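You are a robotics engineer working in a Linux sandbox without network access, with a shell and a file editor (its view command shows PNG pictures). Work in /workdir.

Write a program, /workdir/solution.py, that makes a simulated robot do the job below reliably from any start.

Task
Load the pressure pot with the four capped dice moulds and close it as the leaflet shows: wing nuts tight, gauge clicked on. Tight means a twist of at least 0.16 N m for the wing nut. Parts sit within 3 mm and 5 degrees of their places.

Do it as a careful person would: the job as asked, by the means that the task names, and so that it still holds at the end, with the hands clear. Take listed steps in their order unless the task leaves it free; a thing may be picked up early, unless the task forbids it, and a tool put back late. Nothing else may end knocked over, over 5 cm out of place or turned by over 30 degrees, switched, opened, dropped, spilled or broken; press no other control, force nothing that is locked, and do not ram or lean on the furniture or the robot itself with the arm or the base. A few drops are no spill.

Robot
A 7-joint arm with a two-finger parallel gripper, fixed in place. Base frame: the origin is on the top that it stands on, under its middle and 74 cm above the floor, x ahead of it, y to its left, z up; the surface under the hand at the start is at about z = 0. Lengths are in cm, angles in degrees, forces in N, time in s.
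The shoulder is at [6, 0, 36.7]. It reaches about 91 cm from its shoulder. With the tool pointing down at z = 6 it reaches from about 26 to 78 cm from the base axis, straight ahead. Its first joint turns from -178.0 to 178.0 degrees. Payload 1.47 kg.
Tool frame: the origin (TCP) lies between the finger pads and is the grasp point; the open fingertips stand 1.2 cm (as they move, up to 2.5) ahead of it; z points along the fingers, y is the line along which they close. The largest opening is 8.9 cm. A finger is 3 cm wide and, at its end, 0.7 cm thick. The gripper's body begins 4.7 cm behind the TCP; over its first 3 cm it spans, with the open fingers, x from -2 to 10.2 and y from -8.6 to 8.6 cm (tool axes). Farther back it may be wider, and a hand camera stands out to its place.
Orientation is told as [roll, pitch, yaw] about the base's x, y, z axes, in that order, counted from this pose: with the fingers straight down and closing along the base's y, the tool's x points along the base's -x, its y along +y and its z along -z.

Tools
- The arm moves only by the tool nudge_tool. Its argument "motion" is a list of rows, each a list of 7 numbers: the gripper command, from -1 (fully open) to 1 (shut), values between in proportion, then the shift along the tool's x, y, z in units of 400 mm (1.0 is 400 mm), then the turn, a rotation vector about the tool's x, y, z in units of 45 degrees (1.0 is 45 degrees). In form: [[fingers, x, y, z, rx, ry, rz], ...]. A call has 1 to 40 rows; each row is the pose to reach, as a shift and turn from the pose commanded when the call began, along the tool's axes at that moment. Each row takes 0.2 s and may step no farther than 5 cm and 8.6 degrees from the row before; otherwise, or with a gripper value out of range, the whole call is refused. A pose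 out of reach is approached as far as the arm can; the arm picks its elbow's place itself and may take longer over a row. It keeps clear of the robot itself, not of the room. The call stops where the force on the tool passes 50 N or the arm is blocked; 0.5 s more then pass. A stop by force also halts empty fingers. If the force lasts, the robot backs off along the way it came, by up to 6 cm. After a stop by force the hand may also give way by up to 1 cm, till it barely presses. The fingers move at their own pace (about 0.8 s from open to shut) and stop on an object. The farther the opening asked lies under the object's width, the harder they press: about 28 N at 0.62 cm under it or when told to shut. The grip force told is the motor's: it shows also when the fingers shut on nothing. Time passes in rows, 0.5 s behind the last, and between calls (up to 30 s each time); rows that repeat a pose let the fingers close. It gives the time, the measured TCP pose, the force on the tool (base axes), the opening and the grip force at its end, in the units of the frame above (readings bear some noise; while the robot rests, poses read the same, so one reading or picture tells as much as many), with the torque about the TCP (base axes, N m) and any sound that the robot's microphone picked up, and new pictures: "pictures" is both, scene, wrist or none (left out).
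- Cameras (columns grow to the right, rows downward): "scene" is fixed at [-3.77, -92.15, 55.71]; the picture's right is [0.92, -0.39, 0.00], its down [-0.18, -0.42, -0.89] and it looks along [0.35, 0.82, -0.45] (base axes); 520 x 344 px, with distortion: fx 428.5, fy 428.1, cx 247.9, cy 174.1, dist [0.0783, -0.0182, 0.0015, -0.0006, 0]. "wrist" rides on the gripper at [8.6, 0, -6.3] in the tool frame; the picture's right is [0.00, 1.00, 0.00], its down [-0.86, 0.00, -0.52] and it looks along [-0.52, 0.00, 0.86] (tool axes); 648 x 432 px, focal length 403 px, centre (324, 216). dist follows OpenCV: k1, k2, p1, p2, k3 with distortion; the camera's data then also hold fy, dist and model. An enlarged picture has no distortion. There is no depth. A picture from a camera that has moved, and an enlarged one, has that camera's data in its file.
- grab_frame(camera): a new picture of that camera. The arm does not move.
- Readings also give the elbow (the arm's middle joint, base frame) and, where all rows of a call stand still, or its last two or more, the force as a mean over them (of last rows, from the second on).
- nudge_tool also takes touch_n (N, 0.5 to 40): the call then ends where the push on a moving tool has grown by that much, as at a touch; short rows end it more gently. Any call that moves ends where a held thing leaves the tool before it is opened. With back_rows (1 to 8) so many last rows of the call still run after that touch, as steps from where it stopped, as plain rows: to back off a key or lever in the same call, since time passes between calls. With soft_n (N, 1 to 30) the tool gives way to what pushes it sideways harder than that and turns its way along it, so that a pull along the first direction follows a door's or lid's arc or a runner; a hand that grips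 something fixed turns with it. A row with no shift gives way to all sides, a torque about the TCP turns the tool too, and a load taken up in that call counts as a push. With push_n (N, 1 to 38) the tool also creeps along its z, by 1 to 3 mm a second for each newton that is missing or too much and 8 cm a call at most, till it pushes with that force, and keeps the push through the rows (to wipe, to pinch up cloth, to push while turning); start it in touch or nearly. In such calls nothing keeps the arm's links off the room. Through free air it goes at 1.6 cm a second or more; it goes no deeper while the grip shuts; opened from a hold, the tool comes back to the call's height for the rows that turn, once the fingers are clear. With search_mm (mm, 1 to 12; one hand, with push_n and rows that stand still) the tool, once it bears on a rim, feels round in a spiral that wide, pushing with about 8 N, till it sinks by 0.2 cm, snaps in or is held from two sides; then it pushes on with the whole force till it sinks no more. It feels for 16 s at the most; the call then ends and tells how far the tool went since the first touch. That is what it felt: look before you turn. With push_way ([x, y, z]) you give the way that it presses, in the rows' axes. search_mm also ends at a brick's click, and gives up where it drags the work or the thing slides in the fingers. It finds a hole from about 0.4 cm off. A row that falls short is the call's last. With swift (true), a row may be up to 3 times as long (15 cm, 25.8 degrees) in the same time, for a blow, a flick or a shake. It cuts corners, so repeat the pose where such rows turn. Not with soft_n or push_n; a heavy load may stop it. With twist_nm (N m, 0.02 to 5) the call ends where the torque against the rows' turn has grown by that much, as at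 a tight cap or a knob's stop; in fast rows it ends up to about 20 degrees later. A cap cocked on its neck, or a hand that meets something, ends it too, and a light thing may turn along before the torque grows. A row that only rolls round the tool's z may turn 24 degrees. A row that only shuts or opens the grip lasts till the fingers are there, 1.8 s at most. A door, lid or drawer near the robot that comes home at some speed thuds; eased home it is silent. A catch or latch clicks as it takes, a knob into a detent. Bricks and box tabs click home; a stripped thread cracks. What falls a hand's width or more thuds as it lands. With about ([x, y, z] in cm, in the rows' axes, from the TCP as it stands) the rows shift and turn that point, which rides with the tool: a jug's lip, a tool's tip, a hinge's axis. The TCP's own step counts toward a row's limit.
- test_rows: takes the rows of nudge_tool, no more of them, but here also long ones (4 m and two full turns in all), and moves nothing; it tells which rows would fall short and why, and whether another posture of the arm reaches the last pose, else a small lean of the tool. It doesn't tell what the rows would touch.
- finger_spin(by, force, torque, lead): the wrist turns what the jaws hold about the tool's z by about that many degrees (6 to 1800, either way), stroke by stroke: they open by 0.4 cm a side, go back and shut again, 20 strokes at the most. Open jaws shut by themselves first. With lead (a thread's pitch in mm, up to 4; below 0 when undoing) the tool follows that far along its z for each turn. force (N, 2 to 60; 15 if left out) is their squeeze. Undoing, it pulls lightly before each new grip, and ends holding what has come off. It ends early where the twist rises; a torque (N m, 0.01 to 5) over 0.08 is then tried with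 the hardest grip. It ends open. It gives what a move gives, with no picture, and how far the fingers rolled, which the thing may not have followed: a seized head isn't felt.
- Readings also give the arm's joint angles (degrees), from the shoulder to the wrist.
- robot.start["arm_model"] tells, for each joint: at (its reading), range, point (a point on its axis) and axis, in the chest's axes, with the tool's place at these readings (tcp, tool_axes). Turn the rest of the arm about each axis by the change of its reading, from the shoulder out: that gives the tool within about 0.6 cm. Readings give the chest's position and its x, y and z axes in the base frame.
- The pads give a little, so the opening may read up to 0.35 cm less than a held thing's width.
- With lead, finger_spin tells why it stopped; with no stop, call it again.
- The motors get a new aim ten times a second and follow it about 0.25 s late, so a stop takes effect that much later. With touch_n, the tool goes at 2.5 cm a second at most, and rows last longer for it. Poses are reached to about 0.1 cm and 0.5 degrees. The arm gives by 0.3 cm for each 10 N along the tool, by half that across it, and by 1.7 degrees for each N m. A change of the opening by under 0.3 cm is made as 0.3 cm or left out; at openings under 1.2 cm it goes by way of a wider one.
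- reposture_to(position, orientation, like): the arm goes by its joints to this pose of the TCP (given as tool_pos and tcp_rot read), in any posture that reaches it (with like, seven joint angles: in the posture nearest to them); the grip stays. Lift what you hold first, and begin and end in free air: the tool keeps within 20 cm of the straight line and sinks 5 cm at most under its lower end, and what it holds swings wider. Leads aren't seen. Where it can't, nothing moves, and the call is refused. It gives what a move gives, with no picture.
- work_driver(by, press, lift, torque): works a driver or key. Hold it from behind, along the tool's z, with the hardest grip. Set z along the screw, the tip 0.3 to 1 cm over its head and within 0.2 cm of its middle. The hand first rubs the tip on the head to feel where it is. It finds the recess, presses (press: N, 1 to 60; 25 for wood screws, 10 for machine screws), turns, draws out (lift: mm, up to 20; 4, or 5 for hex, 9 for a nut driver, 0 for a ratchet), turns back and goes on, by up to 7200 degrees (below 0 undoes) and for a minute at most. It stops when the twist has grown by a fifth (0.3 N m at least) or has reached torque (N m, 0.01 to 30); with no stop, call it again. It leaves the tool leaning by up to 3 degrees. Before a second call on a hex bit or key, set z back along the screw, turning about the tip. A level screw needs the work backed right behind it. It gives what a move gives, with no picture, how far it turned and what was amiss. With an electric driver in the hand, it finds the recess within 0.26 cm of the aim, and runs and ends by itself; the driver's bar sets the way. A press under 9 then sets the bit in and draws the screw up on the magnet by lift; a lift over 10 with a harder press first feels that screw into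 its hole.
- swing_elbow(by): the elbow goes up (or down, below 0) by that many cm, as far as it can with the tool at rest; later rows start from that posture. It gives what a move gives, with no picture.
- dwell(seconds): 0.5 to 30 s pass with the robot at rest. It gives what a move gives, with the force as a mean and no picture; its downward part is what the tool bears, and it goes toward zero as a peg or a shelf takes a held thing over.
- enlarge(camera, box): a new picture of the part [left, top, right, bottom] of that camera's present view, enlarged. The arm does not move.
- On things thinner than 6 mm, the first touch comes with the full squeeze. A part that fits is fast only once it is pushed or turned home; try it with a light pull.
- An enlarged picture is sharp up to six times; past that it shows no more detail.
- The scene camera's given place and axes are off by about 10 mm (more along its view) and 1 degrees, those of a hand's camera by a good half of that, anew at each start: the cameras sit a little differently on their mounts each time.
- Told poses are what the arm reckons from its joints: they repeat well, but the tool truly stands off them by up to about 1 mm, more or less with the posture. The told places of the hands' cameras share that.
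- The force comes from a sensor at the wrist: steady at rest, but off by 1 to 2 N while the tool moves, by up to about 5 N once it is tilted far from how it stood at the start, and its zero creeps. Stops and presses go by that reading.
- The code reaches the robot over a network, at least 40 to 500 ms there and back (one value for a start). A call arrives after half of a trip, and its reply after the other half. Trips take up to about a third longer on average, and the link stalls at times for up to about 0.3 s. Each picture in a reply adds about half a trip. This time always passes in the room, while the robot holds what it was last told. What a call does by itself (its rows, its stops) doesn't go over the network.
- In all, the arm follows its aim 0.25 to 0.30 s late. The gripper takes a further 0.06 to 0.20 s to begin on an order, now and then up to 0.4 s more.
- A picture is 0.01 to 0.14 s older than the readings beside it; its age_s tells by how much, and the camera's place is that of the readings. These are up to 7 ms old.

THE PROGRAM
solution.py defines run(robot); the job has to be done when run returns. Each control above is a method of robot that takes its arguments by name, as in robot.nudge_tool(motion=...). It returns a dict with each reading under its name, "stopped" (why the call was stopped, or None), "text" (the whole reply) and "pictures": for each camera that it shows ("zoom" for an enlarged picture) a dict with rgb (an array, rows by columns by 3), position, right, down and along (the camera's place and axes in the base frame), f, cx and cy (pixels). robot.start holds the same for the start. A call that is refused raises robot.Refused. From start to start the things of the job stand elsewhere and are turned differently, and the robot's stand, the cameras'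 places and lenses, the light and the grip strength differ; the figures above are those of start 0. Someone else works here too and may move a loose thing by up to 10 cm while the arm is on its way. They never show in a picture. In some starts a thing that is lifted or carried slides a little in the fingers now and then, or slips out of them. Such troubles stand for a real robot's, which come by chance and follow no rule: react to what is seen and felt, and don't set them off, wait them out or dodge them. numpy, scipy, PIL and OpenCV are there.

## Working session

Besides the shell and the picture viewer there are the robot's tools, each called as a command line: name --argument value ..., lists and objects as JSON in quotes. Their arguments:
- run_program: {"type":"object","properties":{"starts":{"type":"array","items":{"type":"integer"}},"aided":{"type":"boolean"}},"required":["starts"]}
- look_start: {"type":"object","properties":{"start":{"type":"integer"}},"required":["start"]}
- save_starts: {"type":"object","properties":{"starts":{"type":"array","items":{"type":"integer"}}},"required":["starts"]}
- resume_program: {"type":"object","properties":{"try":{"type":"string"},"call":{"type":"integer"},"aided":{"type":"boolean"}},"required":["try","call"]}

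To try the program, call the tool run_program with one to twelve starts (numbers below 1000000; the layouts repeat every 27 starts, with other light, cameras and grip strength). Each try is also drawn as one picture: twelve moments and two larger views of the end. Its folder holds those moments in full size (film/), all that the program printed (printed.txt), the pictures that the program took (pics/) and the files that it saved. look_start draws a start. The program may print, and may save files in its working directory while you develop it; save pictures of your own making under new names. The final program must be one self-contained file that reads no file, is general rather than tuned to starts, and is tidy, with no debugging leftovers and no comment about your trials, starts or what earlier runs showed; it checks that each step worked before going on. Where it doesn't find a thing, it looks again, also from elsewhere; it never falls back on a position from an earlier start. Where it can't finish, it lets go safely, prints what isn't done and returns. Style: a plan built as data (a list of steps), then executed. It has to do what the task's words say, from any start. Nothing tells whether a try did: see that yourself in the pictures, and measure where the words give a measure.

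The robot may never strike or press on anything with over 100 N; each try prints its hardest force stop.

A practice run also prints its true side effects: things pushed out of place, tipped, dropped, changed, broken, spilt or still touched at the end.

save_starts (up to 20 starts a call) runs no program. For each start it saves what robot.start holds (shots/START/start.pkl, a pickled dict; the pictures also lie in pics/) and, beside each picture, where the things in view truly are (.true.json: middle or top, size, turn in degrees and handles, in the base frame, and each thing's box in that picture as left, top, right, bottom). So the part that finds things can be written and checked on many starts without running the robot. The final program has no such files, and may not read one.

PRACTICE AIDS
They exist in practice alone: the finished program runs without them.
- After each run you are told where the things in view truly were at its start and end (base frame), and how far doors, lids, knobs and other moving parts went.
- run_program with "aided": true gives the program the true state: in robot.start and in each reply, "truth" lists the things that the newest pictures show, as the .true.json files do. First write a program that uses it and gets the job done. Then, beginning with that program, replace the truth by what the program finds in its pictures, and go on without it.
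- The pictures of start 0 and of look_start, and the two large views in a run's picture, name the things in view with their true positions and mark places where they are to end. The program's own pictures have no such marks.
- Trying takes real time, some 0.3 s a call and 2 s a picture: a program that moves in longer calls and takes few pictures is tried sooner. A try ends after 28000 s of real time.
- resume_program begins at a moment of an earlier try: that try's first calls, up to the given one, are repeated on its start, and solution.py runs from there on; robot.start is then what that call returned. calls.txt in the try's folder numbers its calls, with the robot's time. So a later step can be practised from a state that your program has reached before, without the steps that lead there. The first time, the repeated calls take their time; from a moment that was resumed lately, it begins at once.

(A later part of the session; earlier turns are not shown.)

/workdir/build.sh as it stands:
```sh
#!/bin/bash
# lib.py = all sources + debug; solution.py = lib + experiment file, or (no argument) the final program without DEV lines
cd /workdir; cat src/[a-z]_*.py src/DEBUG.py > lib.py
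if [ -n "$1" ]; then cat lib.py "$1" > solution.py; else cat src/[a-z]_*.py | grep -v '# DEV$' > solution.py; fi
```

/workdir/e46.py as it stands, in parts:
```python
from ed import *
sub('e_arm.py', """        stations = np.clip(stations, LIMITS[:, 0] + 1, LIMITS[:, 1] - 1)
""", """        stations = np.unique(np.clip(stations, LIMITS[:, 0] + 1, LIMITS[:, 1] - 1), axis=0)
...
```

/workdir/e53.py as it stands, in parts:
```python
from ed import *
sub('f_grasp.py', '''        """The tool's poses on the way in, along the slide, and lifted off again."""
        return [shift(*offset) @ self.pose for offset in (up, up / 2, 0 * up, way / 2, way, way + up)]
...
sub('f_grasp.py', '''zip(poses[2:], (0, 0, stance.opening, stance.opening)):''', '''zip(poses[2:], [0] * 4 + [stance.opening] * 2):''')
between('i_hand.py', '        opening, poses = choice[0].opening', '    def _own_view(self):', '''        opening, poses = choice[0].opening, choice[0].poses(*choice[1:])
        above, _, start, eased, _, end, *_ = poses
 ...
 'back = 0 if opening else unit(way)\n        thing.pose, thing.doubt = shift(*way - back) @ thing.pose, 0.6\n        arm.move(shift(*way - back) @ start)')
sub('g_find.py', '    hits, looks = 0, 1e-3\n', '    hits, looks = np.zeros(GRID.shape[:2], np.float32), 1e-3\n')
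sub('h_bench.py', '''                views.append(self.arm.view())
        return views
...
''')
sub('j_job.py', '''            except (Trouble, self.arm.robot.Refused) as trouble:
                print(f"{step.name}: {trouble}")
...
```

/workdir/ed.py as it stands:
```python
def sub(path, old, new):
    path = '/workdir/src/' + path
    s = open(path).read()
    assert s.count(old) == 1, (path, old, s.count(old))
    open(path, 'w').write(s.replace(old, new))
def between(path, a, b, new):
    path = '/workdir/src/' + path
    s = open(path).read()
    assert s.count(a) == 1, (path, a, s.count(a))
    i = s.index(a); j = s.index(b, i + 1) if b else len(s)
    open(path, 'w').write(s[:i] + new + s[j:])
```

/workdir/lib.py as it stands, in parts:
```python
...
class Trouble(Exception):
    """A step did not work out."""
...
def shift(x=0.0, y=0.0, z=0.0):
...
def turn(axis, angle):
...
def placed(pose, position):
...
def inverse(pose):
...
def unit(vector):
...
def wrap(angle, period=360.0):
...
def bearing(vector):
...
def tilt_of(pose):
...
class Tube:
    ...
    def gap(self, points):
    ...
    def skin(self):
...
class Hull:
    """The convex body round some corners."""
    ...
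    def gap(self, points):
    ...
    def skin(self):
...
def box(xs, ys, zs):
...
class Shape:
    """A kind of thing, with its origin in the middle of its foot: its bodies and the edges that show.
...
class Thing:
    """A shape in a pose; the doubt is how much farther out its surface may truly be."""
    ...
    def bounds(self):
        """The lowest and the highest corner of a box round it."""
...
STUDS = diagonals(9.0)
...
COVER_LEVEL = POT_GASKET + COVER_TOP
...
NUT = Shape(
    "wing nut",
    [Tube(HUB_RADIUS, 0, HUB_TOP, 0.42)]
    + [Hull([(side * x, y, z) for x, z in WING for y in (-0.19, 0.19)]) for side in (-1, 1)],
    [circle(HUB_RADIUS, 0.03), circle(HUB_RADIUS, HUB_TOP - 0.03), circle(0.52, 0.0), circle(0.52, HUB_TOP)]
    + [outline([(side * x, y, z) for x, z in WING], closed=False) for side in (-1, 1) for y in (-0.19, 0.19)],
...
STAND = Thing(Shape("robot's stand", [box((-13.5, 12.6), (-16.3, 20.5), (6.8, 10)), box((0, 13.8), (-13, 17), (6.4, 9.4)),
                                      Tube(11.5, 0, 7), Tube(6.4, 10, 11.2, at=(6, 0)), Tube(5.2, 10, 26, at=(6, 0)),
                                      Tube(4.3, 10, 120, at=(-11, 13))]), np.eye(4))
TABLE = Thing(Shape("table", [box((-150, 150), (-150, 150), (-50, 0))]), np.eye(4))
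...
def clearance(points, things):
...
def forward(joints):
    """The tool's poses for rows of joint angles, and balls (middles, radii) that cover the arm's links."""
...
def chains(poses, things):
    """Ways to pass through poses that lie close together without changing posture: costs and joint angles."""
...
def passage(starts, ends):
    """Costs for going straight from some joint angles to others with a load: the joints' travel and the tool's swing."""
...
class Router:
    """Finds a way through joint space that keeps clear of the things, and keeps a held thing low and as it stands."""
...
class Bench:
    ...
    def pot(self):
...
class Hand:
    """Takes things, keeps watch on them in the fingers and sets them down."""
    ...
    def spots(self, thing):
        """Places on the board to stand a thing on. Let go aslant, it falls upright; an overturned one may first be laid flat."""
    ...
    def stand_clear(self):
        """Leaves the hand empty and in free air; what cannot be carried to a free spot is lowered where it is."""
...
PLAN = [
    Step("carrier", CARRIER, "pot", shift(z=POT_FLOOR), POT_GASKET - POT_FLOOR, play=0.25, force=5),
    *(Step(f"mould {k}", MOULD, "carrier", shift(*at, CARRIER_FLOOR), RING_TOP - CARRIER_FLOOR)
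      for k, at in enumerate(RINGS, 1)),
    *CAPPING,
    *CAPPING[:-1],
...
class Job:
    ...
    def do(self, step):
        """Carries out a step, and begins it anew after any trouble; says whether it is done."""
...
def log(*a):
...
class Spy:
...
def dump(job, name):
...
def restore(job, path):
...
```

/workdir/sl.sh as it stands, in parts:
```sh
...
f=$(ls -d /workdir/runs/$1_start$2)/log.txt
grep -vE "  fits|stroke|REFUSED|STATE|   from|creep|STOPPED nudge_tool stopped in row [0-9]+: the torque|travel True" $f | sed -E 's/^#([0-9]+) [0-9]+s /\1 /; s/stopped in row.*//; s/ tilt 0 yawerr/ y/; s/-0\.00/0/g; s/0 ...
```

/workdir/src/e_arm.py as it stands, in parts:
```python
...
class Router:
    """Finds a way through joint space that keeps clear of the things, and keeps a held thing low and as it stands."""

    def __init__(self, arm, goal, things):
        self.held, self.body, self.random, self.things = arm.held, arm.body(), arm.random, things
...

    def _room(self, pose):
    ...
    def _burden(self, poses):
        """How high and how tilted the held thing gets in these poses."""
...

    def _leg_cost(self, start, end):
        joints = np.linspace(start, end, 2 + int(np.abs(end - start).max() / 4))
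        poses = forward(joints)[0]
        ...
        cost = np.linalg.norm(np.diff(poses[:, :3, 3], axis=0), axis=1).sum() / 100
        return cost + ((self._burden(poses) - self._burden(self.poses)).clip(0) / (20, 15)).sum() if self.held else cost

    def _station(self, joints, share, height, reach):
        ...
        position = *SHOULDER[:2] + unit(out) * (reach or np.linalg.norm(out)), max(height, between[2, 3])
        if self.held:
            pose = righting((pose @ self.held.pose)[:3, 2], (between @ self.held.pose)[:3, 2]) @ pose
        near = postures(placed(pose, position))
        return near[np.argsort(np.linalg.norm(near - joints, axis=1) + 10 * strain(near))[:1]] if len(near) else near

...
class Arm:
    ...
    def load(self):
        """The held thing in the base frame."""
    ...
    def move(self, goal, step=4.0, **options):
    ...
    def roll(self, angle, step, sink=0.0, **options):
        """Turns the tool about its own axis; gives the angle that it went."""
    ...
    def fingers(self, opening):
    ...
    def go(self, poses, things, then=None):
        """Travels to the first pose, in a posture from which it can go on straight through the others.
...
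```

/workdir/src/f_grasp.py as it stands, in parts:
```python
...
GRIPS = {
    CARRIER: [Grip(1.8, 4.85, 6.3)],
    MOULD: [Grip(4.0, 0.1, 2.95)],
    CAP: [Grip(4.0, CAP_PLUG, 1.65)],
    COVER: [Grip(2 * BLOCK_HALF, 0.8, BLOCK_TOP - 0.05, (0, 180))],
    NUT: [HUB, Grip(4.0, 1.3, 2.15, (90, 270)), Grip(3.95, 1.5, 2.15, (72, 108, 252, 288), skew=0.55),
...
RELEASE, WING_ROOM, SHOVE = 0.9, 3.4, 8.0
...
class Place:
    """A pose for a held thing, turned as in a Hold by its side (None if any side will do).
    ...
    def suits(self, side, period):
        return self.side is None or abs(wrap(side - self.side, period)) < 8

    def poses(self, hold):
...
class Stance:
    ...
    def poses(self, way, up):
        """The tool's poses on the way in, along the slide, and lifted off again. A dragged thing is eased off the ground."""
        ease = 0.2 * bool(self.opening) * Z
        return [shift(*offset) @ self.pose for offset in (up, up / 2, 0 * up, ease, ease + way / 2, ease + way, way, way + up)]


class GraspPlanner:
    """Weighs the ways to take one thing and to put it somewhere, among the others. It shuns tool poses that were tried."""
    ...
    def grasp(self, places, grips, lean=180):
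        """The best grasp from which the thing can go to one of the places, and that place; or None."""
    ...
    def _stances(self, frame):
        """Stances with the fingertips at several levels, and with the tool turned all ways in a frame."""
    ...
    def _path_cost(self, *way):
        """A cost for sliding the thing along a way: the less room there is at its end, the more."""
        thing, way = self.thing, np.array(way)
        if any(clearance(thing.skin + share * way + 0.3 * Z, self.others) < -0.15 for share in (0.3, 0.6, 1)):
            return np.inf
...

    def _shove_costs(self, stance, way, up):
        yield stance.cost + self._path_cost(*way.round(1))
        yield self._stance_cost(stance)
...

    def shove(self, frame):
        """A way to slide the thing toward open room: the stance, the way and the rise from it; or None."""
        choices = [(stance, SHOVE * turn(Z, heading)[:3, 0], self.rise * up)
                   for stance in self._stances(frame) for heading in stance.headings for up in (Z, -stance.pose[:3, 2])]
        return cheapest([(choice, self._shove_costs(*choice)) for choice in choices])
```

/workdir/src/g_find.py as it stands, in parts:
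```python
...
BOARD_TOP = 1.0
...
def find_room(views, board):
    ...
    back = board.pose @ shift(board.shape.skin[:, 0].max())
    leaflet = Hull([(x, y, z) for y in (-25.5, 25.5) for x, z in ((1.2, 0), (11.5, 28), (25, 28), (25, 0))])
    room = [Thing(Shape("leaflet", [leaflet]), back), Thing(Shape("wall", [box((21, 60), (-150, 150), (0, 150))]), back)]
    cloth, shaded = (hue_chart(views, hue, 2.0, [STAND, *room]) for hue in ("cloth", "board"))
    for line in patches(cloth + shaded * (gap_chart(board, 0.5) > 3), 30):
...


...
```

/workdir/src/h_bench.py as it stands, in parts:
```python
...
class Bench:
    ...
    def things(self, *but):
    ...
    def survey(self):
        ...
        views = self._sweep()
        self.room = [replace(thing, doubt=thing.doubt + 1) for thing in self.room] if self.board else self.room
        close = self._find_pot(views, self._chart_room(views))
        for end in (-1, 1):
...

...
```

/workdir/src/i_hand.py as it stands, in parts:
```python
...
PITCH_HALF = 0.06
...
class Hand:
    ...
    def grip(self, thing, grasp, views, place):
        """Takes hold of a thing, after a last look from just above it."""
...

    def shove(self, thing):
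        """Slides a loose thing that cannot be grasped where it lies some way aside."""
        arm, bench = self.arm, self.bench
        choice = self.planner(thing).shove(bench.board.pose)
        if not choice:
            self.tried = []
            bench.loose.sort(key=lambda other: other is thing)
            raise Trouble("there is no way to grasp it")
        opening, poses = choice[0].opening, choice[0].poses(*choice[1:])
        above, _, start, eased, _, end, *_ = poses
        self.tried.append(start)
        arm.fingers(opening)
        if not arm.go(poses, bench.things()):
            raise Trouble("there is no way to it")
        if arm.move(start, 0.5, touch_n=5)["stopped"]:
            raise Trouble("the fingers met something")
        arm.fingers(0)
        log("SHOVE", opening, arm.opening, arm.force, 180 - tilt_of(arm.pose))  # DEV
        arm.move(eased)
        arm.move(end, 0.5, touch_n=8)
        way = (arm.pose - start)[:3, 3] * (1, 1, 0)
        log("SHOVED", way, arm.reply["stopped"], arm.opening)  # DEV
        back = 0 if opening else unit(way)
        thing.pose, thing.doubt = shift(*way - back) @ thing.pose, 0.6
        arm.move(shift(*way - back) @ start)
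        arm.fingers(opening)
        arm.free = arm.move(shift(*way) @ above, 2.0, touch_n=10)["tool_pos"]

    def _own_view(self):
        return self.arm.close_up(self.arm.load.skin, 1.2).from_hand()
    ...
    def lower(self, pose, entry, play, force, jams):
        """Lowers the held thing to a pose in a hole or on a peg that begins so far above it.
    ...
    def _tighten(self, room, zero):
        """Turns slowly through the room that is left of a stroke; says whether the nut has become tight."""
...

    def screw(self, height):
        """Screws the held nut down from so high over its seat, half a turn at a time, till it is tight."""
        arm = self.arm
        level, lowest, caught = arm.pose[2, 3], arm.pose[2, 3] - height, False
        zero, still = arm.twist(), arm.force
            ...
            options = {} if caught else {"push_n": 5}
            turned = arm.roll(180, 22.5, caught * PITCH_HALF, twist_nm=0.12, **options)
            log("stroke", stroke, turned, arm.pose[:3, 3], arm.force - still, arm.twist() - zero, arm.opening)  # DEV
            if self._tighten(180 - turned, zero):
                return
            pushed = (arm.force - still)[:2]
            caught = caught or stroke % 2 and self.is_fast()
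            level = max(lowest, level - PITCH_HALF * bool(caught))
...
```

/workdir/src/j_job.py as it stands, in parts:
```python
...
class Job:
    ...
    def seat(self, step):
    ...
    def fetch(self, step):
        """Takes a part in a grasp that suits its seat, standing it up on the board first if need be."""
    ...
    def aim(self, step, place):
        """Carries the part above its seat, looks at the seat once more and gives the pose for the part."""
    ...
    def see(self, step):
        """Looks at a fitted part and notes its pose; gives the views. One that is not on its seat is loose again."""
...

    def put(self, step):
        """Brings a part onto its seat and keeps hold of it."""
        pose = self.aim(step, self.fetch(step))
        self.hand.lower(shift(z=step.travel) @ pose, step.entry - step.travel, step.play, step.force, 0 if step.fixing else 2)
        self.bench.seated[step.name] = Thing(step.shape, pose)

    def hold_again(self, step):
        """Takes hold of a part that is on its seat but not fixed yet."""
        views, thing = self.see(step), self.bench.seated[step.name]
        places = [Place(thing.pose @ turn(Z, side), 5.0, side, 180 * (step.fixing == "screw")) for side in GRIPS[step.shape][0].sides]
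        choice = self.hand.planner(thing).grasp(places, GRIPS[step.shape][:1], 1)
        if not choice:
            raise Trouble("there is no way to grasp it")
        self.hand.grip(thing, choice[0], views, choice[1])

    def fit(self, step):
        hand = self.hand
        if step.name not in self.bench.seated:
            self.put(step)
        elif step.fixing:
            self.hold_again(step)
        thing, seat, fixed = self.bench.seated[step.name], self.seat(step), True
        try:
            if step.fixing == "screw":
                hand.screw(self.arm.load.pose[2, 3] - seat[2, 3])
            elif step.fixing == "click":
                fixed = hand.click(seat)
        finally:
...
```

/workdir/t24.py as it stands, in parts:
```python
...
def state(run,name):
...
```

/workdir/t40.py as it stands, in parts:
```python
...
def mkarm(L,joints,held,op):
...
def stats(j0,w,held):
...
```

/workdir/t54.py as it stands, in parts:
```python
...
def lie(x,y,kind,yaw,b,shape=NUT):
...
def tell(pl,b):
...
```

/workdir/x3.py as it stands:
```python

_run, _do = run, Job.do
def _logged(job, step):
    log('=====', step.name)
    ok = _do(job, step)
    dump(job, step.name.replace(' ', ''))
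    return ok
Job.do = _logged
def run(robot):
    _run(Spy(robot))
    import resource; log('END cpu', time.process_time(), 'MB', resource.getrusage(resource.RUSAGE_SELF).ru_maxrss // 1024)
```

```bash
cd /workdir && ls runs/037_start89 | head -30; sed -n '1058,1062p;1083,1090p' runs/037_start89/calls.txt | cut -c1-330; grep -c . runs/037_start89/calls.txt; grep -h "near the robot" runs/03[2-7]_*/log.txt | cut -c1-140 | sed -E 's/^#[0-9]+ [0-9]+s //; s/row [0-9]+//' | sort | uniq -c
```

```text
calls.txt
film
film.png
log.txt
pics
printed.txt
solution.py
state_cap1.pkl
state_cap1b.pkl
state_cap2.pkl
state_cap2b.pkl
state_cap3.pkl
state_cap3b.pkl
state_cap4.pkl
state_carrier.pkl
state_cover.pkl
state_mould1.pkl
state_mould2.pkl
state_mould3.pkl
state_mould4.pkl
state_wingnut1.pkl
state_wingnut2.pkl
state_wingnut3.pkl
state_wingnut4.pkl
1058 1952.5 s nudge_tool
1059 1957.4 s nudge_tool
1060 1960.0 s nudge_tool
1061 1964.9 s nudge_tool
1062 1967.3 s nudge_tool
1083 2037.8 s reposture_to
1084 2039.0 s dwell
1085 2039.1 s grab_frame
1086 2043.2 s reposture_to
1087 2045.0 s reposture_to
1088 2047.0 s reposture_to
1089 2048.2 s dwell
1090 2048.4 s grab_frame
1480
      8 STOPPED nudge_tool stopped in : the arm was blocked (arm near the robot's body); the commanded pose is now the measured one
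```

View /workdir/runs/037_start85/film.png

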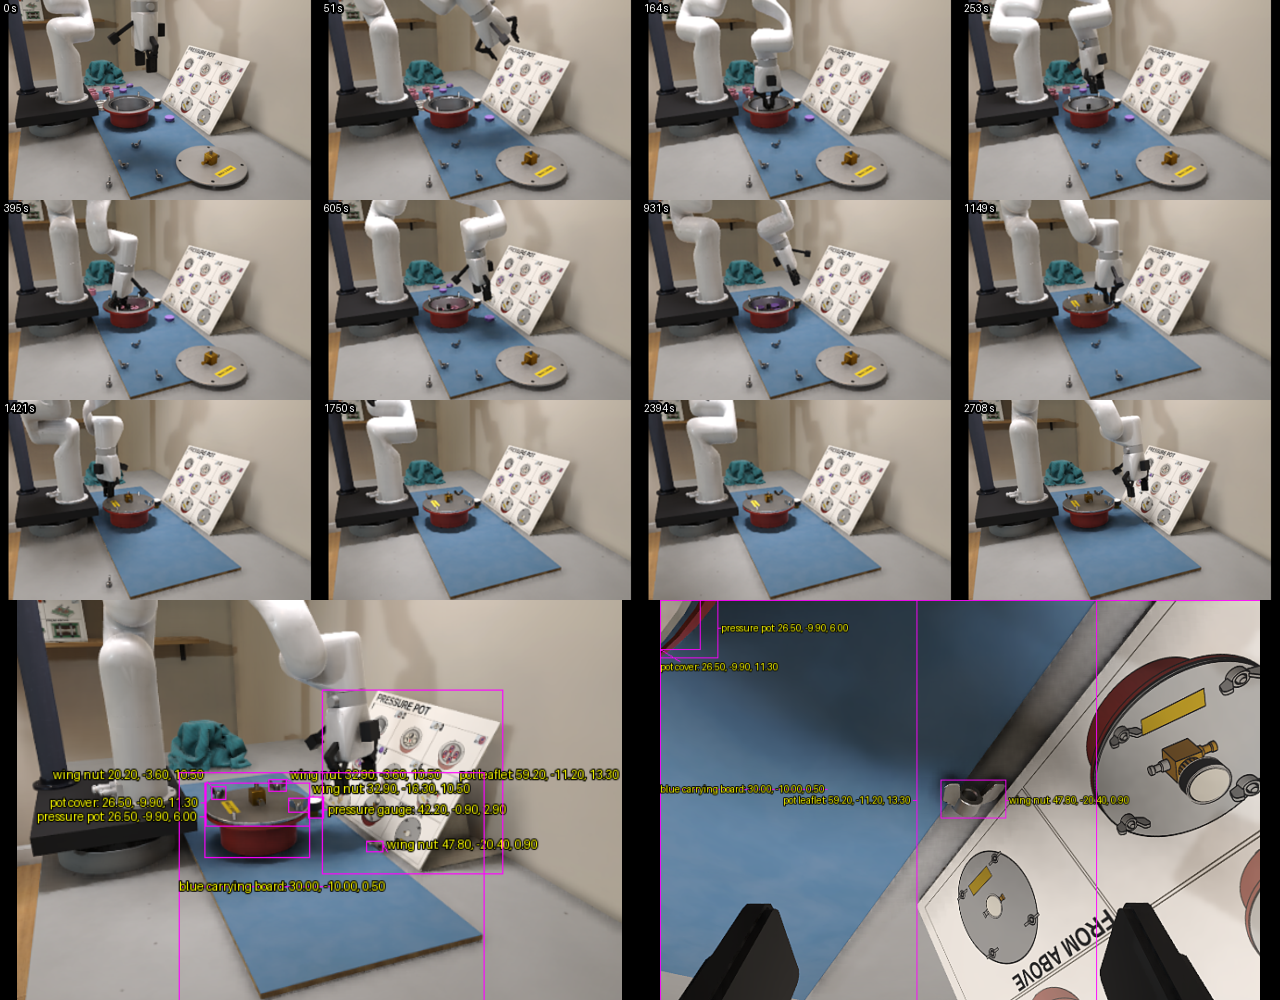

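```bash
cd /workdir && for f in $(grep -l "near the robot" runs/03[2-7]_*/log.txt); do echo $f; grep -B1 -A2 "near the robot" $f | cut -c1-130; done; grep -h "travel True" runs/037_start89/log.txt | tail -8 | cut -c1-120; grep -h "travel True" runs/035_start62/log.txt | tail -6 | cut -c1-120
```

```text
runs/032_start1/log.txt
#226 556s    from [-32.00 11.00 78.00 160.00 126.00 -15.00 56.00] [27.22 11.99 10.65] to [-46.00 51.00 90.00 170.00 85.00 -50.00 8
#228 558s STOPPED nudge_tool stopped in row 1: the arm was blocked (arm near the robot's body); the commanded pose is now the meas
#228 558s   travel False 3 [-34, 10, 79, 160, 126, -14, 54] [27, 12, 11]
#237 579s hover [-0.02 -0.00 -0.00] 0.89 | err [-0.00 0.05 -0.00] tilt 0 yawerr 0.27
runs/032_start23/log.txt
#664 1713s    from [-129.00 15.00 71.00 161.00 106.00 -24.00 -75.00] [9.45 -25.92 10.83] to [-149.00 53.00 84.00 170.00 85.00 -54.
#666 1717s STOPPED nudge_tool stopped in row 4: the arm was blocked (arm near the robot's body); the commanded pose is now the mea
#666 1717s   travel False 4 [-121, 10, 62, 163, 118, -15, -90] [10, -22, 10]
#668 1724s REFUSED reposture_to it found no way there; nothing moved
--
#692 1737s    from [-128.00 10.00 68.00 161.00 117.00 -12.00 -101.00] [11.80 -24.04 9.71] to [-143.00 21.00 84.00 168.00 96.00 -23
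#694 1739s STOPPED nudge_tool stopped in row 2: the arm was blocked (arm near the robot's body); the commanded pose is now the mea
#694 1739s   travel False 2 [-127, 10, 67, 163, 117, -12, -99] [11, -23, 9]
#703 1758s hover [0.02 -0.00 -0.00] 0.77 | err [-0.07 0.01 -0.00] tilt 0 yawerr -0.31
runs/032_start6/log.txt
#173 470s    from [36.00 -16.00 53.00 171.00 20.00 -8.00 -34.00] [15.53 35.59 19.20] to [32.00 -19.00 62.00 174.00 36.00 -17.00 -4
#175 473s STOPPED nudge_tool stopped in row 1: the arm was blocked (arm near the robot's body); the commanded pose is now the meas
#175 473s   travel False 2 [30, -14, 66, 164, 64, -8, -71] [16, 36, 20]
#181 479s hover [0.00 0.01 -0.00] 0.89 | err [-0.02 0.02 0.01] tilt 0 yawerr 0.39
runs/035_start53/log.txt
#641 1854s    from [-94.00 48.00 107.00 164.00 28.00 -5.00 28.00] [43.44 18.77 26.60] to [-92.00 48.00 108.00 164.00 36.00 -8.00 2
#643 1855s STOPPED nudge_tool stopped in row 1: the arm was blocked (arm near the robot's body); the commanded pose is now the mea
#643 1855s   travel False 2 [-93, 48, 107, 164, 28, -5, 28] [44, 19, 27]
#652 1872s hover [-0.00 -0.06 -0.00] 0.74
runs/037_start86/log.txt
#314 776s    from [-76.00 47.00 97.00 165.00 25.00 -7.00 -74.00] [38.05 25.21 22.10] to [-73.00 47.00 103.00 161.00 63.00 -10.00 -
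#316 778s STOPPED nudge_tool stopped in row 1: the arm was blocked (arm near the robot's body); the commanded pose is now the meas
#316 778s   travel False 1 [-76, 47, 97, 165, 25, -7, -73] [38, 25, 22]
#318 784s REFUSED reposture_to it found no way there; nothing moved
--
#324 786s    from [-76.00 47.00 98.00 165.00 25.00 -8.00 -72.00] [38.80 24.44 22.05] to [-76.00 47.00 99.00 164.00 34.00 -10.00 -7
#326 787s STOPPED nudge_tool stopped in row 1: the arm was blocked (arm near the robot's body); the commanded pose is now the meas
#326 787s   travel False 2 [-76, 47, 98, 165, 25, -8, -72] [39, 24, 22]
#332 804s check mould 4 [0.21 -0.12 -0.05] [0.82 -0.79 0.50] 0.71
runs/037_start89/log.txt
#1085 3057s stroke 11 180.20 [16.85 -11.65 12.32] [-0.07 -4.14 -3.59] 0.03 1.60
#1086 3059s STOPPED nudge_tool stopped in row 3: the arm was blocked (arm near the robot's body); the commanded pose is now the me
#1088 3061s TROUBLE wing nut 4 the jaws did not close on the nut
#1097 3085s pot [25.84 -11.60 8.81] -134.76 0.73 moved [0.01 0.04] 0.05 mount [-0.18 0.45 -0.46] [-0.28 -0.24 0.06]
#440 1183s   travel True 3 [109, 70, -109, 174, 69, 72, 24] [26, -7, 16]
#531 1411s   travel True 3 [48, 45, -106, 163, -121, -52, 68] [21, -12, 16]
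#596 1552s   travel True 2 [52, 38, -103, 152, -129, -51, 43] [26, -12, 18]
#678 1720s   travel True 2 [-16, 41, -74, 148, 69, 42, 33] [1, -34, 10]
#708 1775s   travel True 1 [-116, 44, 90, 142, 123, -56, 15] [26, -21, 17]
#791 2099s   travel True 3 [-94, 45, 108, 160, 124, -54, -57] [26, -3, 17]
#880 2406s   travel True 2 [26, 20, -58, 131, -153, -41, -20] [35, -12, 17]
#1049 2886s   travel True 3 [40, 59, -115, 170, -120, -64, -40] [17, -12, 17]
#618 1839s   travel True 3 [-116, 42, 90, 142, 124, -54, 0] [26, -21, 17]
#704 2146s   travel True 2 [-18, 42, -74, 148, 70, 43, 30] [-1, -34, 10]
#737 2224s   travel True 3 [-92, 50, 108, 161, 121, -58, -54] [26, -3, 17]
#831 2661s   travel True 2 [-87, 46, 86, 137, 122, -58, -36] [35, -12, 17]
#924 3024s   travel True 3 [40, 61, -114, 170, -119, -65, -40] [17, -12, 17]
#1019 3360s   travel True 3 [56, 45, -111, 150, -131, -61, -18] [26, -12, 22]
```

```bash
cd /workdir && cp -r src src_bak37 && cat > e54.py <<'EOF'
from ed import *
# leaflet: nominal shape with doubt
sub('g_find.py', '''    leaflet = Hull([(x, y, z) for y in (-25.5, 25.5) for x, z in ((1.2, 0), (11.5, 28), (25, 28), (25, 0))])
    room = [Thing(Shape("leaflet", [leaflet]), back), Thing(Shape("wall", [box((21, 60), (-150, 150), (0, 150))]), back)]
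''', '''    leaflet = Hull([(x, y, z) for y in (-24.3, 24.3) for x, z in ((2.5, 0), (12.4, 26.8), (25, 26.8), (25, 0))])
    room = [Thing(Shape("leaflet", [leaflet]), back, doubt=1.2), Thing(Shape("wall", [box((21, 60), (-150, 150), (0, 150))]), back)]
''')
sub('h_bench.py', '''        self.room = [replace(thing, doubt=thing.doubt + 1) for thing in self.room] if self.board else self.room
''', '')
# hops
sub('f_grasp.py', '''        """The tool's poses on the way in, along the slide, and lifted off again. A dragged thing is eased off the ground."""
        ease = 0.2 * bool(self.opening) * Z
        return [shift(*offset) @ self.pose for offset in (up, up / 2, 0 * up, ease, ease + way / 2, ease + way, way, way + up)]
''', '''        """The tool's poses on the way in, along the slide, and lifted off again. A dragged thing is raised first."""
        ease, level = (way[2] + 0.2 * bool(self.opening)) * Z, way * (1, 1, 0)
        return [shift(*offset) @ self.pose for offset in (up, up / 2, 0 * up, ease, ease + level / 2, ease + level, way, way + up)]
''')
sub('f_grasp.py', 'thing.skin + share * way + 0.3 * Z', 'thing.skin + way * (share, share, 1) + 0.3 * Z')
sub('f_grasp.py', 'yield stance.cost + self._path_cost(*way.round(1))', 'yield stance.cost + way[2] + self._path_cost(*way.round(1))')
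sub('f_grasp.py', '''        choices = [(stance, SHOVE * turn(Z, heading)[:3, 0], self.rise * up)
                   for stance in self._stances(frame) for heading in stance.headings for up in (Z, -stance.pose[:3, 2])]
''', '''        step = BOARD_TOP - self.thing.skin[:, 2].min()
        choices = [(stance, SHOVE * turn(Z, heading)[:3, 0] + hop * Z, self.rise * up)
                   for stance in self._stances(frame) for heading in stance.headings
                   for hop in [0] + [step] * (stance.opening > 0 and step > 0.3) for up in (Z, -stance.pose[:3, 2])]
''')
sub('f_grasp.py', '''"""A way to slide the thing toward open room: the stance, the way and the rise from it; or None."""''',
 '''"""A way to slide the thing toward open room, or up onto the board: the stance, the way and the rise; or None."""''')
between('i_hand.py', '    def shove(self, thing):', '    def _own_view(self):', '''    def shove(self, thing):
        """Slides a loose thing that cannot be grasped where it lies some way aside; if need be, from closer to other things."""
        arm, bench, planner = self.arm, self.bench, self.planner(thing)
        closer = GraspPlanner(thing, [replace(other, doubt=0.0) for other in planner.others], planner.rise, self.tried)
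        choice = planner.shove(bench.board.pose) or closer.shove(bench.board.pose)
        if not choice:
            self.tried = []
            bench.loose.sort(key=lambda other: other is thing)
            raise Trouble("there is no way to grasp it")
        stance, way, up = choice
        poses = stance.poses(way, up)
        self.tried.append(stance.pose)
        arm.fingers(stance.opening)
        if not arm.go(poses, bench.things()):
            raise Trouble("there is no way to it")
        if arm.move(stance.pose, 0.5, touch_n=4)["stopped"]:
            raise Trouble("the fingers met something")
        arm.fingers(0)
        log("SHOVE", stance.opening, arm.opening, arm.force, 180 - tilt_of(arm.pose), way)  # DEV
        if not arm.move(poses[3], 0.3, touch_n=10)["stopped"]:
            arm.move(poses[5], 0.5, touch_n=8)
        way = way + (arm.pose - poses[5])[:3, 3] - (not stance.opening) * unit(way)
        log("SHOVED", way, arm.reply["stopped"], arm.opening)  # DEV
        thing.pose, thing.doubt = shift(*way) @ thing.pose, 0.6
        arm.move(shift(*way) @ stance.pose, touch_n=8)
        arm.fingers(stance.opening)
        arm.free = arm.move(shift(*way + up) @ stance.pose, 2.0, touch_n=10)["tool_pos"]

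''')
# hold again with a short first stroke
sub('f_grasp.py', '''        return self.side is None or abs(wrap(side - self.side, period)) < 8
''', '''        return self.side is None or abs(wrap(side - self.side, 360 if self.twist else period)) < 8
''')
sub('i_hand.py', '''    def screw(self, height):
        """Screws the held nut down from so high over its seat, half a turn at a time, till it is tight."""
        arm = self.arm
''', '''    def screw(self, place, height):
        """Screws the held nut down from so high over its seat till it is tight, in half turns that begin at a place."""
        arm = self.arm
        room = 90 - wrap(bearing((inverse(place.pose @ self.grasp.hold.pose) @ arm.pose)[:3, 0]) - 90)
''')
sub('i_hand.py', '''            turned = arm.roll(180, 22.5, caught * PITCH_HALF, twist_nm=0.12, **options)
''', '''            turned = arm.roll(room, 22.5, caught * PITCH_HALF, twist_nm=0.12, **options)
''')
sub('i_hand.py', '''            if self._tighten(180 - turned, zero):
                return
            pushed = (arm.force - still)[:2]
''', '''            if self._tighten(room - turned, zero):
                return
            room, pushed = 180, (arm.force - still)[:2]
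''')
between('j_job.py', '    def put(self, step):', '        thing, seat, fixed = ', '''    def put(self, step):
        """Brings a part onto its seat and keeps hold of it; gives its place."""
        place = self.fetch(step)
        pose = self.aim(step, place)
        self.hand.lower(shift(z=step.travel) @ pose, step.entry - step.travel, step.play, step.force, 0 if step.fixing else 2)
        self.bench.seated[step.name] = Thing(step.shape, pose)
        return place

    def hold_again(self, step):
        """Takes hold of a part that is on its seat but not fixed yet; gives its place, which a nut may have turned past."""
        views, thing, twist = self.see(step), self.bench.seated[step.name], 180 * (step.fixing == "screw")
        places = [Place(thing.pose @ turn(Z, side + past), 5.0, side, twist, past / 180)
                  for side in GRIPS[step.shape][0].sides for past in range(0, twist or 1, 10)]
        choice = self.hand.planner(thing).grasp(places, GRIPS[step.shape][:1], 1)
        if not choice:
            self.hand.tried = []
            raise Trouble("there is no way to grasp it")
        self.hand.grip(thing, choice[0], views, choice[1])
        return choice[1]

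    def fit(self, step):
        hand = self.hand
        if step.name not in self.bench.seated:
            place = self.put(step)
        else:
            place = step.fixing and self.hold_again(step)
''')
sub('j_job.py', 'hand.screw(self.arm.load.pose[2, 3] - seat[2, 3])', 'hand.screw(place, self.arm.load.pose[2, 3] - seat[2, 3])')
# route over open ground
sub('e_arm.py', '''    """Finds a way through joint space that keeps clear of the things, and keeps a held thing low and as it stands."""
''', '''    """Finds a way through joint space that keeps clear of things, and keeps a held one low, as it stands and over open ground."""
''')
sub('e_arm.py', '''    def _leg_cost(self, start, end):
''', '''    def _risk(self, poses):
        """A cost for passing over the nooks by tall things, where a fallen thing would be hard to get at."""
        below = poses[:, :3, 3] * (1, 1, 0)
        room = np.min([thing.gap(below + z * Z) for thing in self.things if thing.bounds[1][2] > 20 for z in (1, 7)], 0)
        return (1 - room / 11).clip(0, 1).sum() / 12

    def _leg_cost(self, start, end):
''')
sub('e_arm.py', '''        return cost + ((self._burden(poses) - self._burden(self.poses)).clip(0) / (20, 15)).sum() if self.held else cost
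''', '''        if self.held:
            cost += ((self._burden(poses) - self._burden(self.poses)).clip(0) / (20, 15)).sum() + self._risk(poses[1:])
        return cost
''')
EOF
python e54.py && ./build.sh x3.py && cat t40.py off.py | head -40; ls t4*.py | head -0; grep -l "Router" t*.py
```

```text
from t28 import *
import lib, lib_old
lib.log=lambda *a: None
def mkarm(L,joints,held,op):
    arm=object.__new__(L.Arm); arm.random=np.random.default_rng(0); arm.joints=joints; arm.pose=forward(joints)[0][0]; arm.opening=op; arm.asked=op; arm.held=held; return arm
def stats(j0,w,held):
    if w is None: return None
    J=np.vstack([np.linspace(a,b,15) for a,b in zip([j0,*w],w)]); P=forward(J)[0]
    return len(w),round(P[:,2,3].max()),round(max(tilt_of(p@held.pose) for p in P)) if held else 0,round(sum(np.abs(b-a).max() for a,b in zip([j0,*w],w)))
def case(run,name,j0,shape,zbottom,drop=None):
    s,b=state(run,name)
    if drop: del b.seated[drop]
    j0=np.array(j0,float); pose=forward(j0)[0][0]
    held=Thing(shape,inverse(pose)@shift(*pose[:2,3],zbottom))
    return b,j0,held
if __name__=='__main__':
    b,j0,held=case('031_start16','carrier',[-40,9,-26,145,8,28,29],CARRIER,6.0,'carrier')
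    things=b.things()
    for goal in ([59,45,-108,152,-128,-58,0],):
        goal=np.array(goal,float)
        r=Router(mkarm(lib,j0,held,1.8),goal,things)
        print(r.room,r.link_room,link_clearance(r.ends,things))
        st=r._stations(); print(len(st))
        print('from start',sum(r._leg_cost(j0,s)<np.inf for s in st),'to goal',sum(r._leg_cost(s,goal)<np.inf for s in st))
        t0=time.time(); print(stats(j0,r.way(),held),time.time()-t0)
        t0=time.time(); print(stats(j0,mkarm(lib_old,j0,held,1.8).plan_way(goal,things),held),time.time()-t0)
    pose=forward(goal)[0][0]
    for spin in range(0,360,45):
        p=placed(turn(Z,spin)@pose,pose[:3,3])
        c,w=chains([p,shift(z=-5)@p,shift(z=-11)@p],things)
        print(spin,len(c),c[:1].round(2),w[:1,0].round())
import pickle,glob,sys,time
from lib import *
np.set_printoptions(precision=2,suppress=True,linewidth=220)
def mk(d,mount): return View(d['pic'],hand_at(d['pose'],d['opening']),mount)
def sheet(ims,cols,sc=1.0,name='m'):
    h,w=ims[0].shape[:2]; w,h=int(w*sc),int(h*sc); M=np.zeros((h*((len(ims)+cols-1)//cols),w*cols,3),np.uint8)
    for i,x in enumerate(ims): M[h*(i//cols):h*(i//cols+1),w*(i%cols):w*(i%cols+1)]=cv2.resize(x,(w,h),interpolation=cv2.INTER_AREA if sc<1 else cv2.INTER_CUBIC)
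    cv2.imwrite(f'/workdir/pics/{name}.png',M[...,::-1])
def draw(v,things,blockers=(),col=(0,255,0),im=None):
t39.py
t40.py
t41.py
t42.py
```

```bash
cd /workdir && cat > t57.py <<'EOF'
from t54 import *
def newleaf(b):
    back=b.room[3].pose
    leaflet = Hull([(x, y, z) for y in (-24.3, 24.3) for x, z in ((2.5, 0), (12.4, 26.8), (25, 26.8), (25, 0))])
    b.room[3]=Thing(Shape("leaflet",[leaflet]),back,doubt=1.2); b.room[0]=TABLE; b.room[1]=STAND
if __name__=='__main__':
  for run in ('037_start89','037_start85'):
    s,b=state(run,'wingnut4'); newleaf(b); h=Hand(None,b)
    for name in [n for n in b.seated if 'nut' in n]:
        thing=b.seated[name]; p0=thing.pose; out=[]
        if thing.pose[0,3]>22: continue
        for yaw in range(0,180,20):
            thing.pose=p0@turn(Z,yaw); t0=time.time()
            places=[Place(thing.pose @ turn(Z, side + past), 5.0, side, 180, past / 180) for side in (0,180) for past in range(0,180,10)]
            c=h.planner(thing).grasp(places,GRIPS[NUT][:1],1)
            if c:
                at=c[0].poses(thing)[-1]; room = 90 - wrap(bearing((inverse(c[1].pose @ c[0].hold.pose) @ at)[:3, 0]) - 90)
                out.append(round(room))
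            else: out.append(None)
        thing.pose=p0
        print(run,name,thing.pose[:2,3],out,f'{time.time()-t0:.1f}s',flush=True)
  s,b=state('037_start85','wingnut4'); newleaf(b); h=Hand(None,b)
  nut=[t for t in b.loose if t.shape is NUT and t.doubt==0][0]; print(nut.middle,nut.pose[:3,0],nut.pose[:3,2],b.room[3].pose[:3,3],nut.skin.min(0),nut.skin.max(0))
  def both(nut):
    b.loose=[nut]; pl=h.planner(nut); cl=GraspPlanner(nut,[replace(o,doubt=0.0) for o in pl.others],pl.rise,[])
    r=tell(pl,b); 
    if r[0] is None: r=tell(cl,b); return 'closer '+r[1], r[0]
    return r[1], r[0]
  print(both(nut))
  rng=np.random.default_rng(0); n=0
  while n<12:
    t=lie(rng.uniform(47.5,49),rng.uniform(-22,0),int(rng.choice([0,90,90,121,180])),rng.uniform(0,360),b)
    if t is None or clearance(t.skin,[replace(b.room[3],doubt=-0.4)])<0: continue
    n+=1; b.loose=[t]; print(t.middle,round(tilt_of(t.pose)),t.pose[:2,0],bool(h.planner(t).grasp(h.spots(t),GRIPS[NUT])),both(t),flush=True)
EOF
timeout 570 python t57.py
```

```text
037_start89 wing nut 4 [ 16.84 -11.62] [130, 150, 170, 180, 180, 160, 180, 180, 180] 1.0s
037_start85 wing nut 2 [20.27 -3.5 ] [180, 120, 140, 160, 180, 180, 140, 160, 180] 1.2s
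[ 47.92 -20.36   0.84] [-0.94 -0.16  0.31] [-0.17  0.99  0.  ] [47.1 -9.9  0. ] [ 45.82 -21.59  -0.  ] [ 49.72 -18.97   1.67]Traceback (most recent call last):
  File "/workdir/t57.py", line 29, in <module>
    print(both(nut))
          ~~~~^^^^^
  File "/workdir/t57.py", line 26, in both
    r=tell(pl,b);
  File "/workdir/t54.py", line 10, in tell
    t0=time.time(); c=pl.shove(b.board.pose)
                      ~~~~~~~~^^^^^^^^^^^^^^
  File "/workdir/lib.py", line 1238, in shove
    for hop in [0] + [step] * (stance.opening > 0 and step > 0.3) for up in (Z, -stance.pose[:3, 2])]
                     ~~~~~~~^~~~~~~~~~~~~~~~~~~~~~~~~~~~~~~~~~~~~
TypeError: can't multiply sequence by non-int of type 'numpy.bool'
```

```bash
cd /workdir && cat > t58.py <<'EOF'
from t57 import *
import sys
risk=Router._risk
def expo(j0,w,b):
    J=np.vstack([np.linspace(a,c,2+int(np.abs(c-a).max()/4))[1:] for a,c in zip([j0,*w],w)]); P=forward(J)[0]
    below=P[:,:3,3]*(1,1,0); leaf=b.room[3].gap(below+Z); st=np.minimum(STAND.gap(below+Z),STAND.gap(below+7*Z))
    return int((leaf<6).sum()),int((st<6).sum()),len(J)
rng=np.random.default_rng(1); tot=np.zeros((2,5)); T=time.time()
for run in ('037_start85','037_start54','037_start86','037_start80','037_start89','037_start69'):
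    s,b=state(run,'cover'); newleaf(b); h=Hand(None,b); nuts=[t for t in b.loose if t.shape is NUT]
    for k,stud in enumerate((0,2,1,3)):
        if k>=len(nuts) or time.time()-T>520: continue
        nut=nuts[k]; nut.doubt=0; nut.pose=placed(turn(Z,rng.uniform(0,360)),(*nut.pose[:2,3],1.0))
        seat=b.pot.pose@shift(*STUDS[stud],COVER_LEVEL)
        c=h.planner(nut).grasp([Place(seat@turn(Z,side),5.0,None,180) for side in range(0,360,15)],GRIPS[NUT][:1],1)
        if not c: continue
        grasp,place=c; things=b.things(nut); then=chains(place.poses(grasp.hold),things); costs,ways=chains(grasp.poses(nut),b.things())
        costs=costs+(passage(ways[:,0],then[1][:60:3,0])+then[0][:60:3]).min(1); j0=ways[costs.argmin(),0]
        c2=then[0]+passage(j0[None],then[1][:,0])[0]; goal=then[1][c2.argmin(),0]
        held=Thing(NUT,inverse(grasp.poses(nut)[-1])@nut.pose); out=[]
        for i,f in enumerate((lambda s,p:0,risk)):
            Router._risk=f; t0=time.time(); w=Router(mkarm(lib,j0,held,1.7),goal,things).way()
            if w is None: out.append(None); continue
            e=expo(j0,w,b); st=stats(j0,w,held); tot[i]+=(*e,st[1],st[2]); out.append((e,st[:3],round(time.time()-t0)))
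        print(run[4:],nut.pose[:2,3].round(),seat[:2,3].round(),out,flush=True)
print(tot)
EOF
timeout 575 python t58.py
```

```text
start85 [ 15. -41.] [ 33. -16.] [((0, 0, 13), (1, 17, 0), 0), ((0, 0, 13), (1, 17, 0), 0)]
start85 [ 22. -31.] [20. -4.] [((0, 0, 39), (1, 23, 25), 7), ((0, 0, 39), (1, 23, 25), 8)]
start85 [ 22. -51.] [33. -4.] [((0, 0, 33), (1, 18, 1), 3), ((0, 0, 33), (1, 18, 1), 4)]
start85 [ 10. -47.] [ 20. -16.] [((0, 0, 46), (3, 17, 28), 6), ((0, 0, 46), (3, 17, 28), 6)]
start54 [ 21. -43.] [33. -6.] [((0, 0, 36), (1, 21, 2), 4), ((0, 0, 36), (1, 21, 2), 5)]
start54 [ 25. -35.] [20.  6.] [((0, 0, 53), (3, 22, 27), 7), ((0, 0, 53), (3, 22, 27), 8)]
start54 [  9. -26.] [20. -6.] [((0, 14, 26), (2, 17, 1), 4), ((0, 0, 28), (2, 19, 3), 7)]
start86 [ 17. -33.] [20. 16.] [((0, 0, 30), (3, 17, 1), 5), ((0, 0, 30), (3, 17, 1), 5)]
start86 [22. -5.] [33. 16.] [((30, 0, 53), (3, 26, 28), 6), ((0, 0, 57), (3, 23, 28), 23)]
start86 [ 10. -27.] [20.  4.] [((0, 0, 29), (2, 17, 22), 6), ((0, 0, 29), (2, 17, 22), 7)]
start80 [25.  2.] [33. 14.] [((0, 0, 51), (3, 18, 21), 5), ((0, 0, 51), (3, 18, 21), 7)]
start80 [ 23. -26.] [20. 14.] [((12, 0, 45), (3, 22, 22), 5), ((0, 0, 49), (2, 22, 28), 6)]
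start89 [ -8. -36.] [ 26. -21.] [((0, 0, 52), (3, 22, 31), 7), ((0, 0, 56), (3, 24, 28), 8)]
start89 [ -6. -23.] [ 35. -12.] [((0, 0, 31), (2, 17, 2), 5), ((0, 0, 31), (2, 17, 2), 5)]
start89 [-13. -28.] [ 17. -12.] [((0, 13, 30), (2, 17, 3), 5), ((0, 7, 34), (2, 18, 2), 9)]
start69 [ 13. -51.] [ 33. -16.] [((0, 0, 21), (2, 17, 2), 6), ((0, 0, 21), (2, 17, 2), 5)]
start69 [ 24. -25.] [20. -4.] [((0, 0, 40), (2, 20, 30), 8), ((0, 0, 39), (2, 22, 29), 7)]
start69 [ 11. -30.] [33. -4.] [((0, 0, 22), (2, 17, 0), 4), ((0, 0, 22), (2, 17, 0), 4)]
[[ 42.  27. 650. 345. 246.]
 [  0.   7. 667. 349. 249.]]
```

```bash
cd /workdir && python - <<'EOF'
from ed import *
sub('f_grasp.py', '''        step = BOARD_TOP - self.thing.skin[:, 2].min()
''', '''        step = BOARD_TOP - self.thing.skin[:, 2].min()
        hops = (0, step) if step > 0.3 else (0,)
''')
sub('f_grasp.py', 'for hop in [0] + [step] * (stance.opening > 0 and step > 0.3) for up', 'for hop in (hops if stance.opening else (0,)) for up')
EOF
./build.sh x3.py; sed -i "s/for run in ('037_start89','037_start85'):/for run in ():/" t57.py; timeout 570 python t57.py
```

```text
[ 47.92 -20.36   0.84] [-0.94 -0.16  0.31] [-0.17  0.99  0.  ] [47.1 -9.9  0. ] [ 45.82 -21.59  -0.  ] [ 49.72 -18.97   1.67]
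('closer shove op 3.5 way [-4. -7.] lean 30 at [ 47.7 -20.3   3.7] 11s', array([-4.  , -6.93,  1.  ]))
[48.72 -1.92  1.1 ] 0 [-0.78 -0.62] False ('closer shove op 3.7 way [-4.  7.] lean 0 at [47.8 -1.9  4.3] 10s', array([-4.  ,  6.93,  1.  ]))
[ 48.37 -15.43   1.1 ] 180 [0.31 0.95] False ('closer shove op 4.9 way [-4. -7.] lean 0 at [ 47.5 -15.4   3.6] 9s', array([-4.  , -6.93,  1.  ]))
[ 48.25 -12.64   0.84] 90 [-0.69 -0.65] False ('closer shove op 4.4 way [-4. -7.] lean 0 at [ 47.3 -12.3   3.8] 10s', array([-4.  , -6.93,  1.  ]))
[48.99 -1.12  1.1 ] 0 [ 0.05 -1.  ] False ('closer NO SHOVE 11s', None)
[48.83 -3.91  0.84] 90 [0.11 0.94] False ('closer NO SHOVE 11s', None)
[48.7  -1.68  0.84] 90 [-0.1   0.95] False ('closer shove op 4.8 way [-4.  7.] lean 0 at [47.8 -1.6  3.8] 10s', array([-4.  ,  6.93,  1.  ]))
[ 48.34 -16.3    0.84] 90 [0.05 0.95] False ('closer shove op 4.9 way [-4. -7.] lean 0 at [ 47.4 -16.4   3.8] 11s', array([-4.  , -6.93,  1.  ]))
[ 48.83 -17.03   1.1 ] 0 [-0.24  0.97] False ('closer shove op 4.9 way [-7. -4.] lean 0 at [ 47.9 -17.    4.3] 10s', array([-6.93, -4.  ,  1.  ]))
[48.38 -9.81  1.1 ] 0 [ 0.37 -0.93] False ('closer shove op 5.0 way [-4. -7.] lean 0 at [ 47.5 -10.    4.3] 12s', array([-4.  , -6.93,  1.  ]))
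[ 48.8  -20.69   1.1 ] 180 [-0.73  0.68] False ('closer shove op 3.9 way [-7. -4.] lean 0 at [ 47.9 -20.7   4.3] 12s', array([-6.93, -4.  ,  1.  ]))
[48.62 -3.06  1.1 ] 180 [0.02 1.  ] False ('closer shove op 4.9 way [-4.  7.] lean 0 at [47.7 -3.1  3.6] 12s', array([-4.  ,  6.93,  1.  ]))
[ 47.77 -13.46   1.1 ] 180 [-0.15 -0.99] False ('closer shove op 4.8 way [-4. -7.] lean 0 at [ 46.9 -13.7   3.6] 9s', array([-4.  , -6.93,  1.  ]))
```

```bash
cd /workdir && cat at.py mkres.py x7.py; python at.py 037_start85 wingnut3; sed -n '1064,1072p' runs/037_start89/calls.txt
```

```text
import sys,pickle,glob
run=glob.glob(f'/workdir/runs/{sys.argv[1]}*')[0]; c=pickle.load(open(f'{run}/state_{sys.argv[2]}.pkl','rb'))['clock']
L=[l.split() for l in open(run+'/calls.txt') if l.strip()]
print(run.split('/')[-1],c,[' '.join(l) for l in L if abs(float(l[1])-c)<2.5])
import sys,base64
s=open(sys.argv[1]).read(); import re
m=re.search(r"restore\(job, '([^']+)'\)",s)
blob=base64.b64encode(open(m.group(1),'rb').read()).decode()
s=s.replace(m.group(0),"import base64; open('s.pkl','wb').write(base64.b64decode('%s')); restore(job,'s.pkl')"%blob)
open('/tmp/xr.py','w').write(s)

def run(robot):
    job = Job(Spy(robot)); restore(job, '/workdir/runs/032_start8/state_wingnut3.pkl')
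    for step in PLAN[-2:]:
        log('=====', step.name)
        if not job.do(step): break
    job.hand.stand_clear()
037_start85 1728.7 ['903 1727.4 s reposture_to', '904 1728.7 s dwell', '905 1729.0 s enlarge']
1064 1974.6 s nudge_tool
1065 1979.5 s nudge_tool
1066 1981.9 s nudge_tool
1067 1986.8 s nudge_tool
1068 1989.1 s nudge_tool
1069 1994.0 s nudge_tool
1070 1996.3 s nudge_tool
1071 2002.0 s nudge_tool
1072 2004.3 s nudge_tool
```

```bash
cd /workdir && sed -n '1072,1084p' runs/037_start89/calls.txt; python - <<'EOF'
import base64
b=lambda p: base64.b64encode(open('/workdir/runs/'+p,'rb').read()).decode()
open('/tmp/xr.py','w').write('''
def run(robot):
    import base64
    job = Job(Spy(robot))
    blob = %r if abs(robot.start['tool_pos'][0] - 16.85) < 0.5 else %r
    open('s.pkl', 'wb').write(base64.b64decode(blob)); restore(job, 's.pkl')
    for step in PLAN[-2:]:
        log('=====', step.name)
        ok = job.do(step); dump(job, step.name.replace(' ', ''))
        if not ok: break
    job.hand.stand_clear()
''' % (b('037_start89/state_wingnut4.pkl'), b('037_start85/state_wingnut3.pkl')))
EOF
./build.sh /tmp/xr.py
```

```text
1072 2004.3 s nudge_tool
1073 2009.2 s nudge_tool
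1074 2011.6 s nudge_tool
1075 2016.7 s nudge_tool
1076 2019.0 s nudge_tool
1077 2024.3 s nudge_tool
1078 2026.6 s nudge_tool
1079 2028.4 s nudge_tool
1080 2029.7 s nudge_tool
1081 2031.0 s nudge_tool
1082 2036.2 s reposture_to
1083 2037.8 s reposture_to
1084 2039.0 s dwell
```

resume_program --try "037_start85" --call 905

```text
start 85: the program ran to its end; ended at 3437 s after 666 calls; force stops 0; side effects: pot nut0 on the floor; picture: runs/038_start85/film.png
truly, at the start (base frame, cm): mould carrier middle [22.5, 11.0, 4.2], turned -90.0 degrees; dice mould middle [18.5, 29.5, 2.5], turned 90.0 degrees; mould cap middle [34.4, 26.8, 1.9], turned 126.0 degrees; dice mould middle [18.5, 22.1, 2.5], turned 90.0 degrees; mould cap middle [33.1, 36.5, 0.9], turned 91.0 degrees; dice mould middle [26.0, 29.5, 2.5], turned 90.0 degrees; mould cap middle [40.6, 34.8, 1.5], turned 41.0 degrees; dice mould middle [26.0, 22.1, 2.5], turned 90.0 degrees; mould cap middle [41.6, -16.2, 1.9], turned -30.0 degrees; pot cover middle [39.4, -49.4, 3.5], turned 16.0 degrees; wing nut middle [22.2, -31.4, 2.1], turned -158.0 degrees; wing nut middle [9.4, -46.5, 1.1], turned -110.0 degrees; wing nut middle [15.0, -41.2, 2.1], turned -57.0 degrees; wing nut middle [22.4, -50.2, 2.1], turned -84.0 degrees; pressure gauge middle [42.2, -0.9, 2.9], turned -112.0 degrees; pressure pot middle [26.5, -10.0, 6.0], turned -90.0 degrees
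truly, at the end (base frame, cm): pot cover middle [26.5, -9.9, 11.3], turned -90.0 degrees; wing nut middle [32.9, -3.6, 10.5], turned 176.0 degrees; wing nut middle [32.9, -16.4, 10.5], turned 173.0 degrees; wing nut middle [49.7, -34.3, 0.8], turned -178.0 degrees; pressure gauge middle [42.2, -0.9, 2.9], turned -112.0 degrees; pot leaflet middle [59.2, -11.2, 13.3], turned -88.0 degrees; blue carrying board middle [30.0, -10.0, 0.5], turned -90.0 degrees; pressure pot middle [26.5, -10.0, 6.0], turned -90.0 degrees
wing nut 4: it has slipped out of the fingers
wing nut 4: there is no way to grasp it
wing nut 4: there is no way to grasp it
wing nut 4: there is no way to grasp it
wing nut 4: there is no way to grasp it
wing nut 4: there is no way to grasp it
wing nut 4: there is no way to grasp it
wing nut 4: there is no way to grasp it
wing nut 4: there is no way to grasp it
wing nut 4: there is no way to grasp it
wing nut 4: there is no way to grasp it
wing nut 4: there is no way to grasp it
wing nut 4: there is no way to grasp it
wing nut 4: there is no way to grasp it
wing nut 4: there is no way to grasp it
wing nut 4: there is no way to grasp it
```

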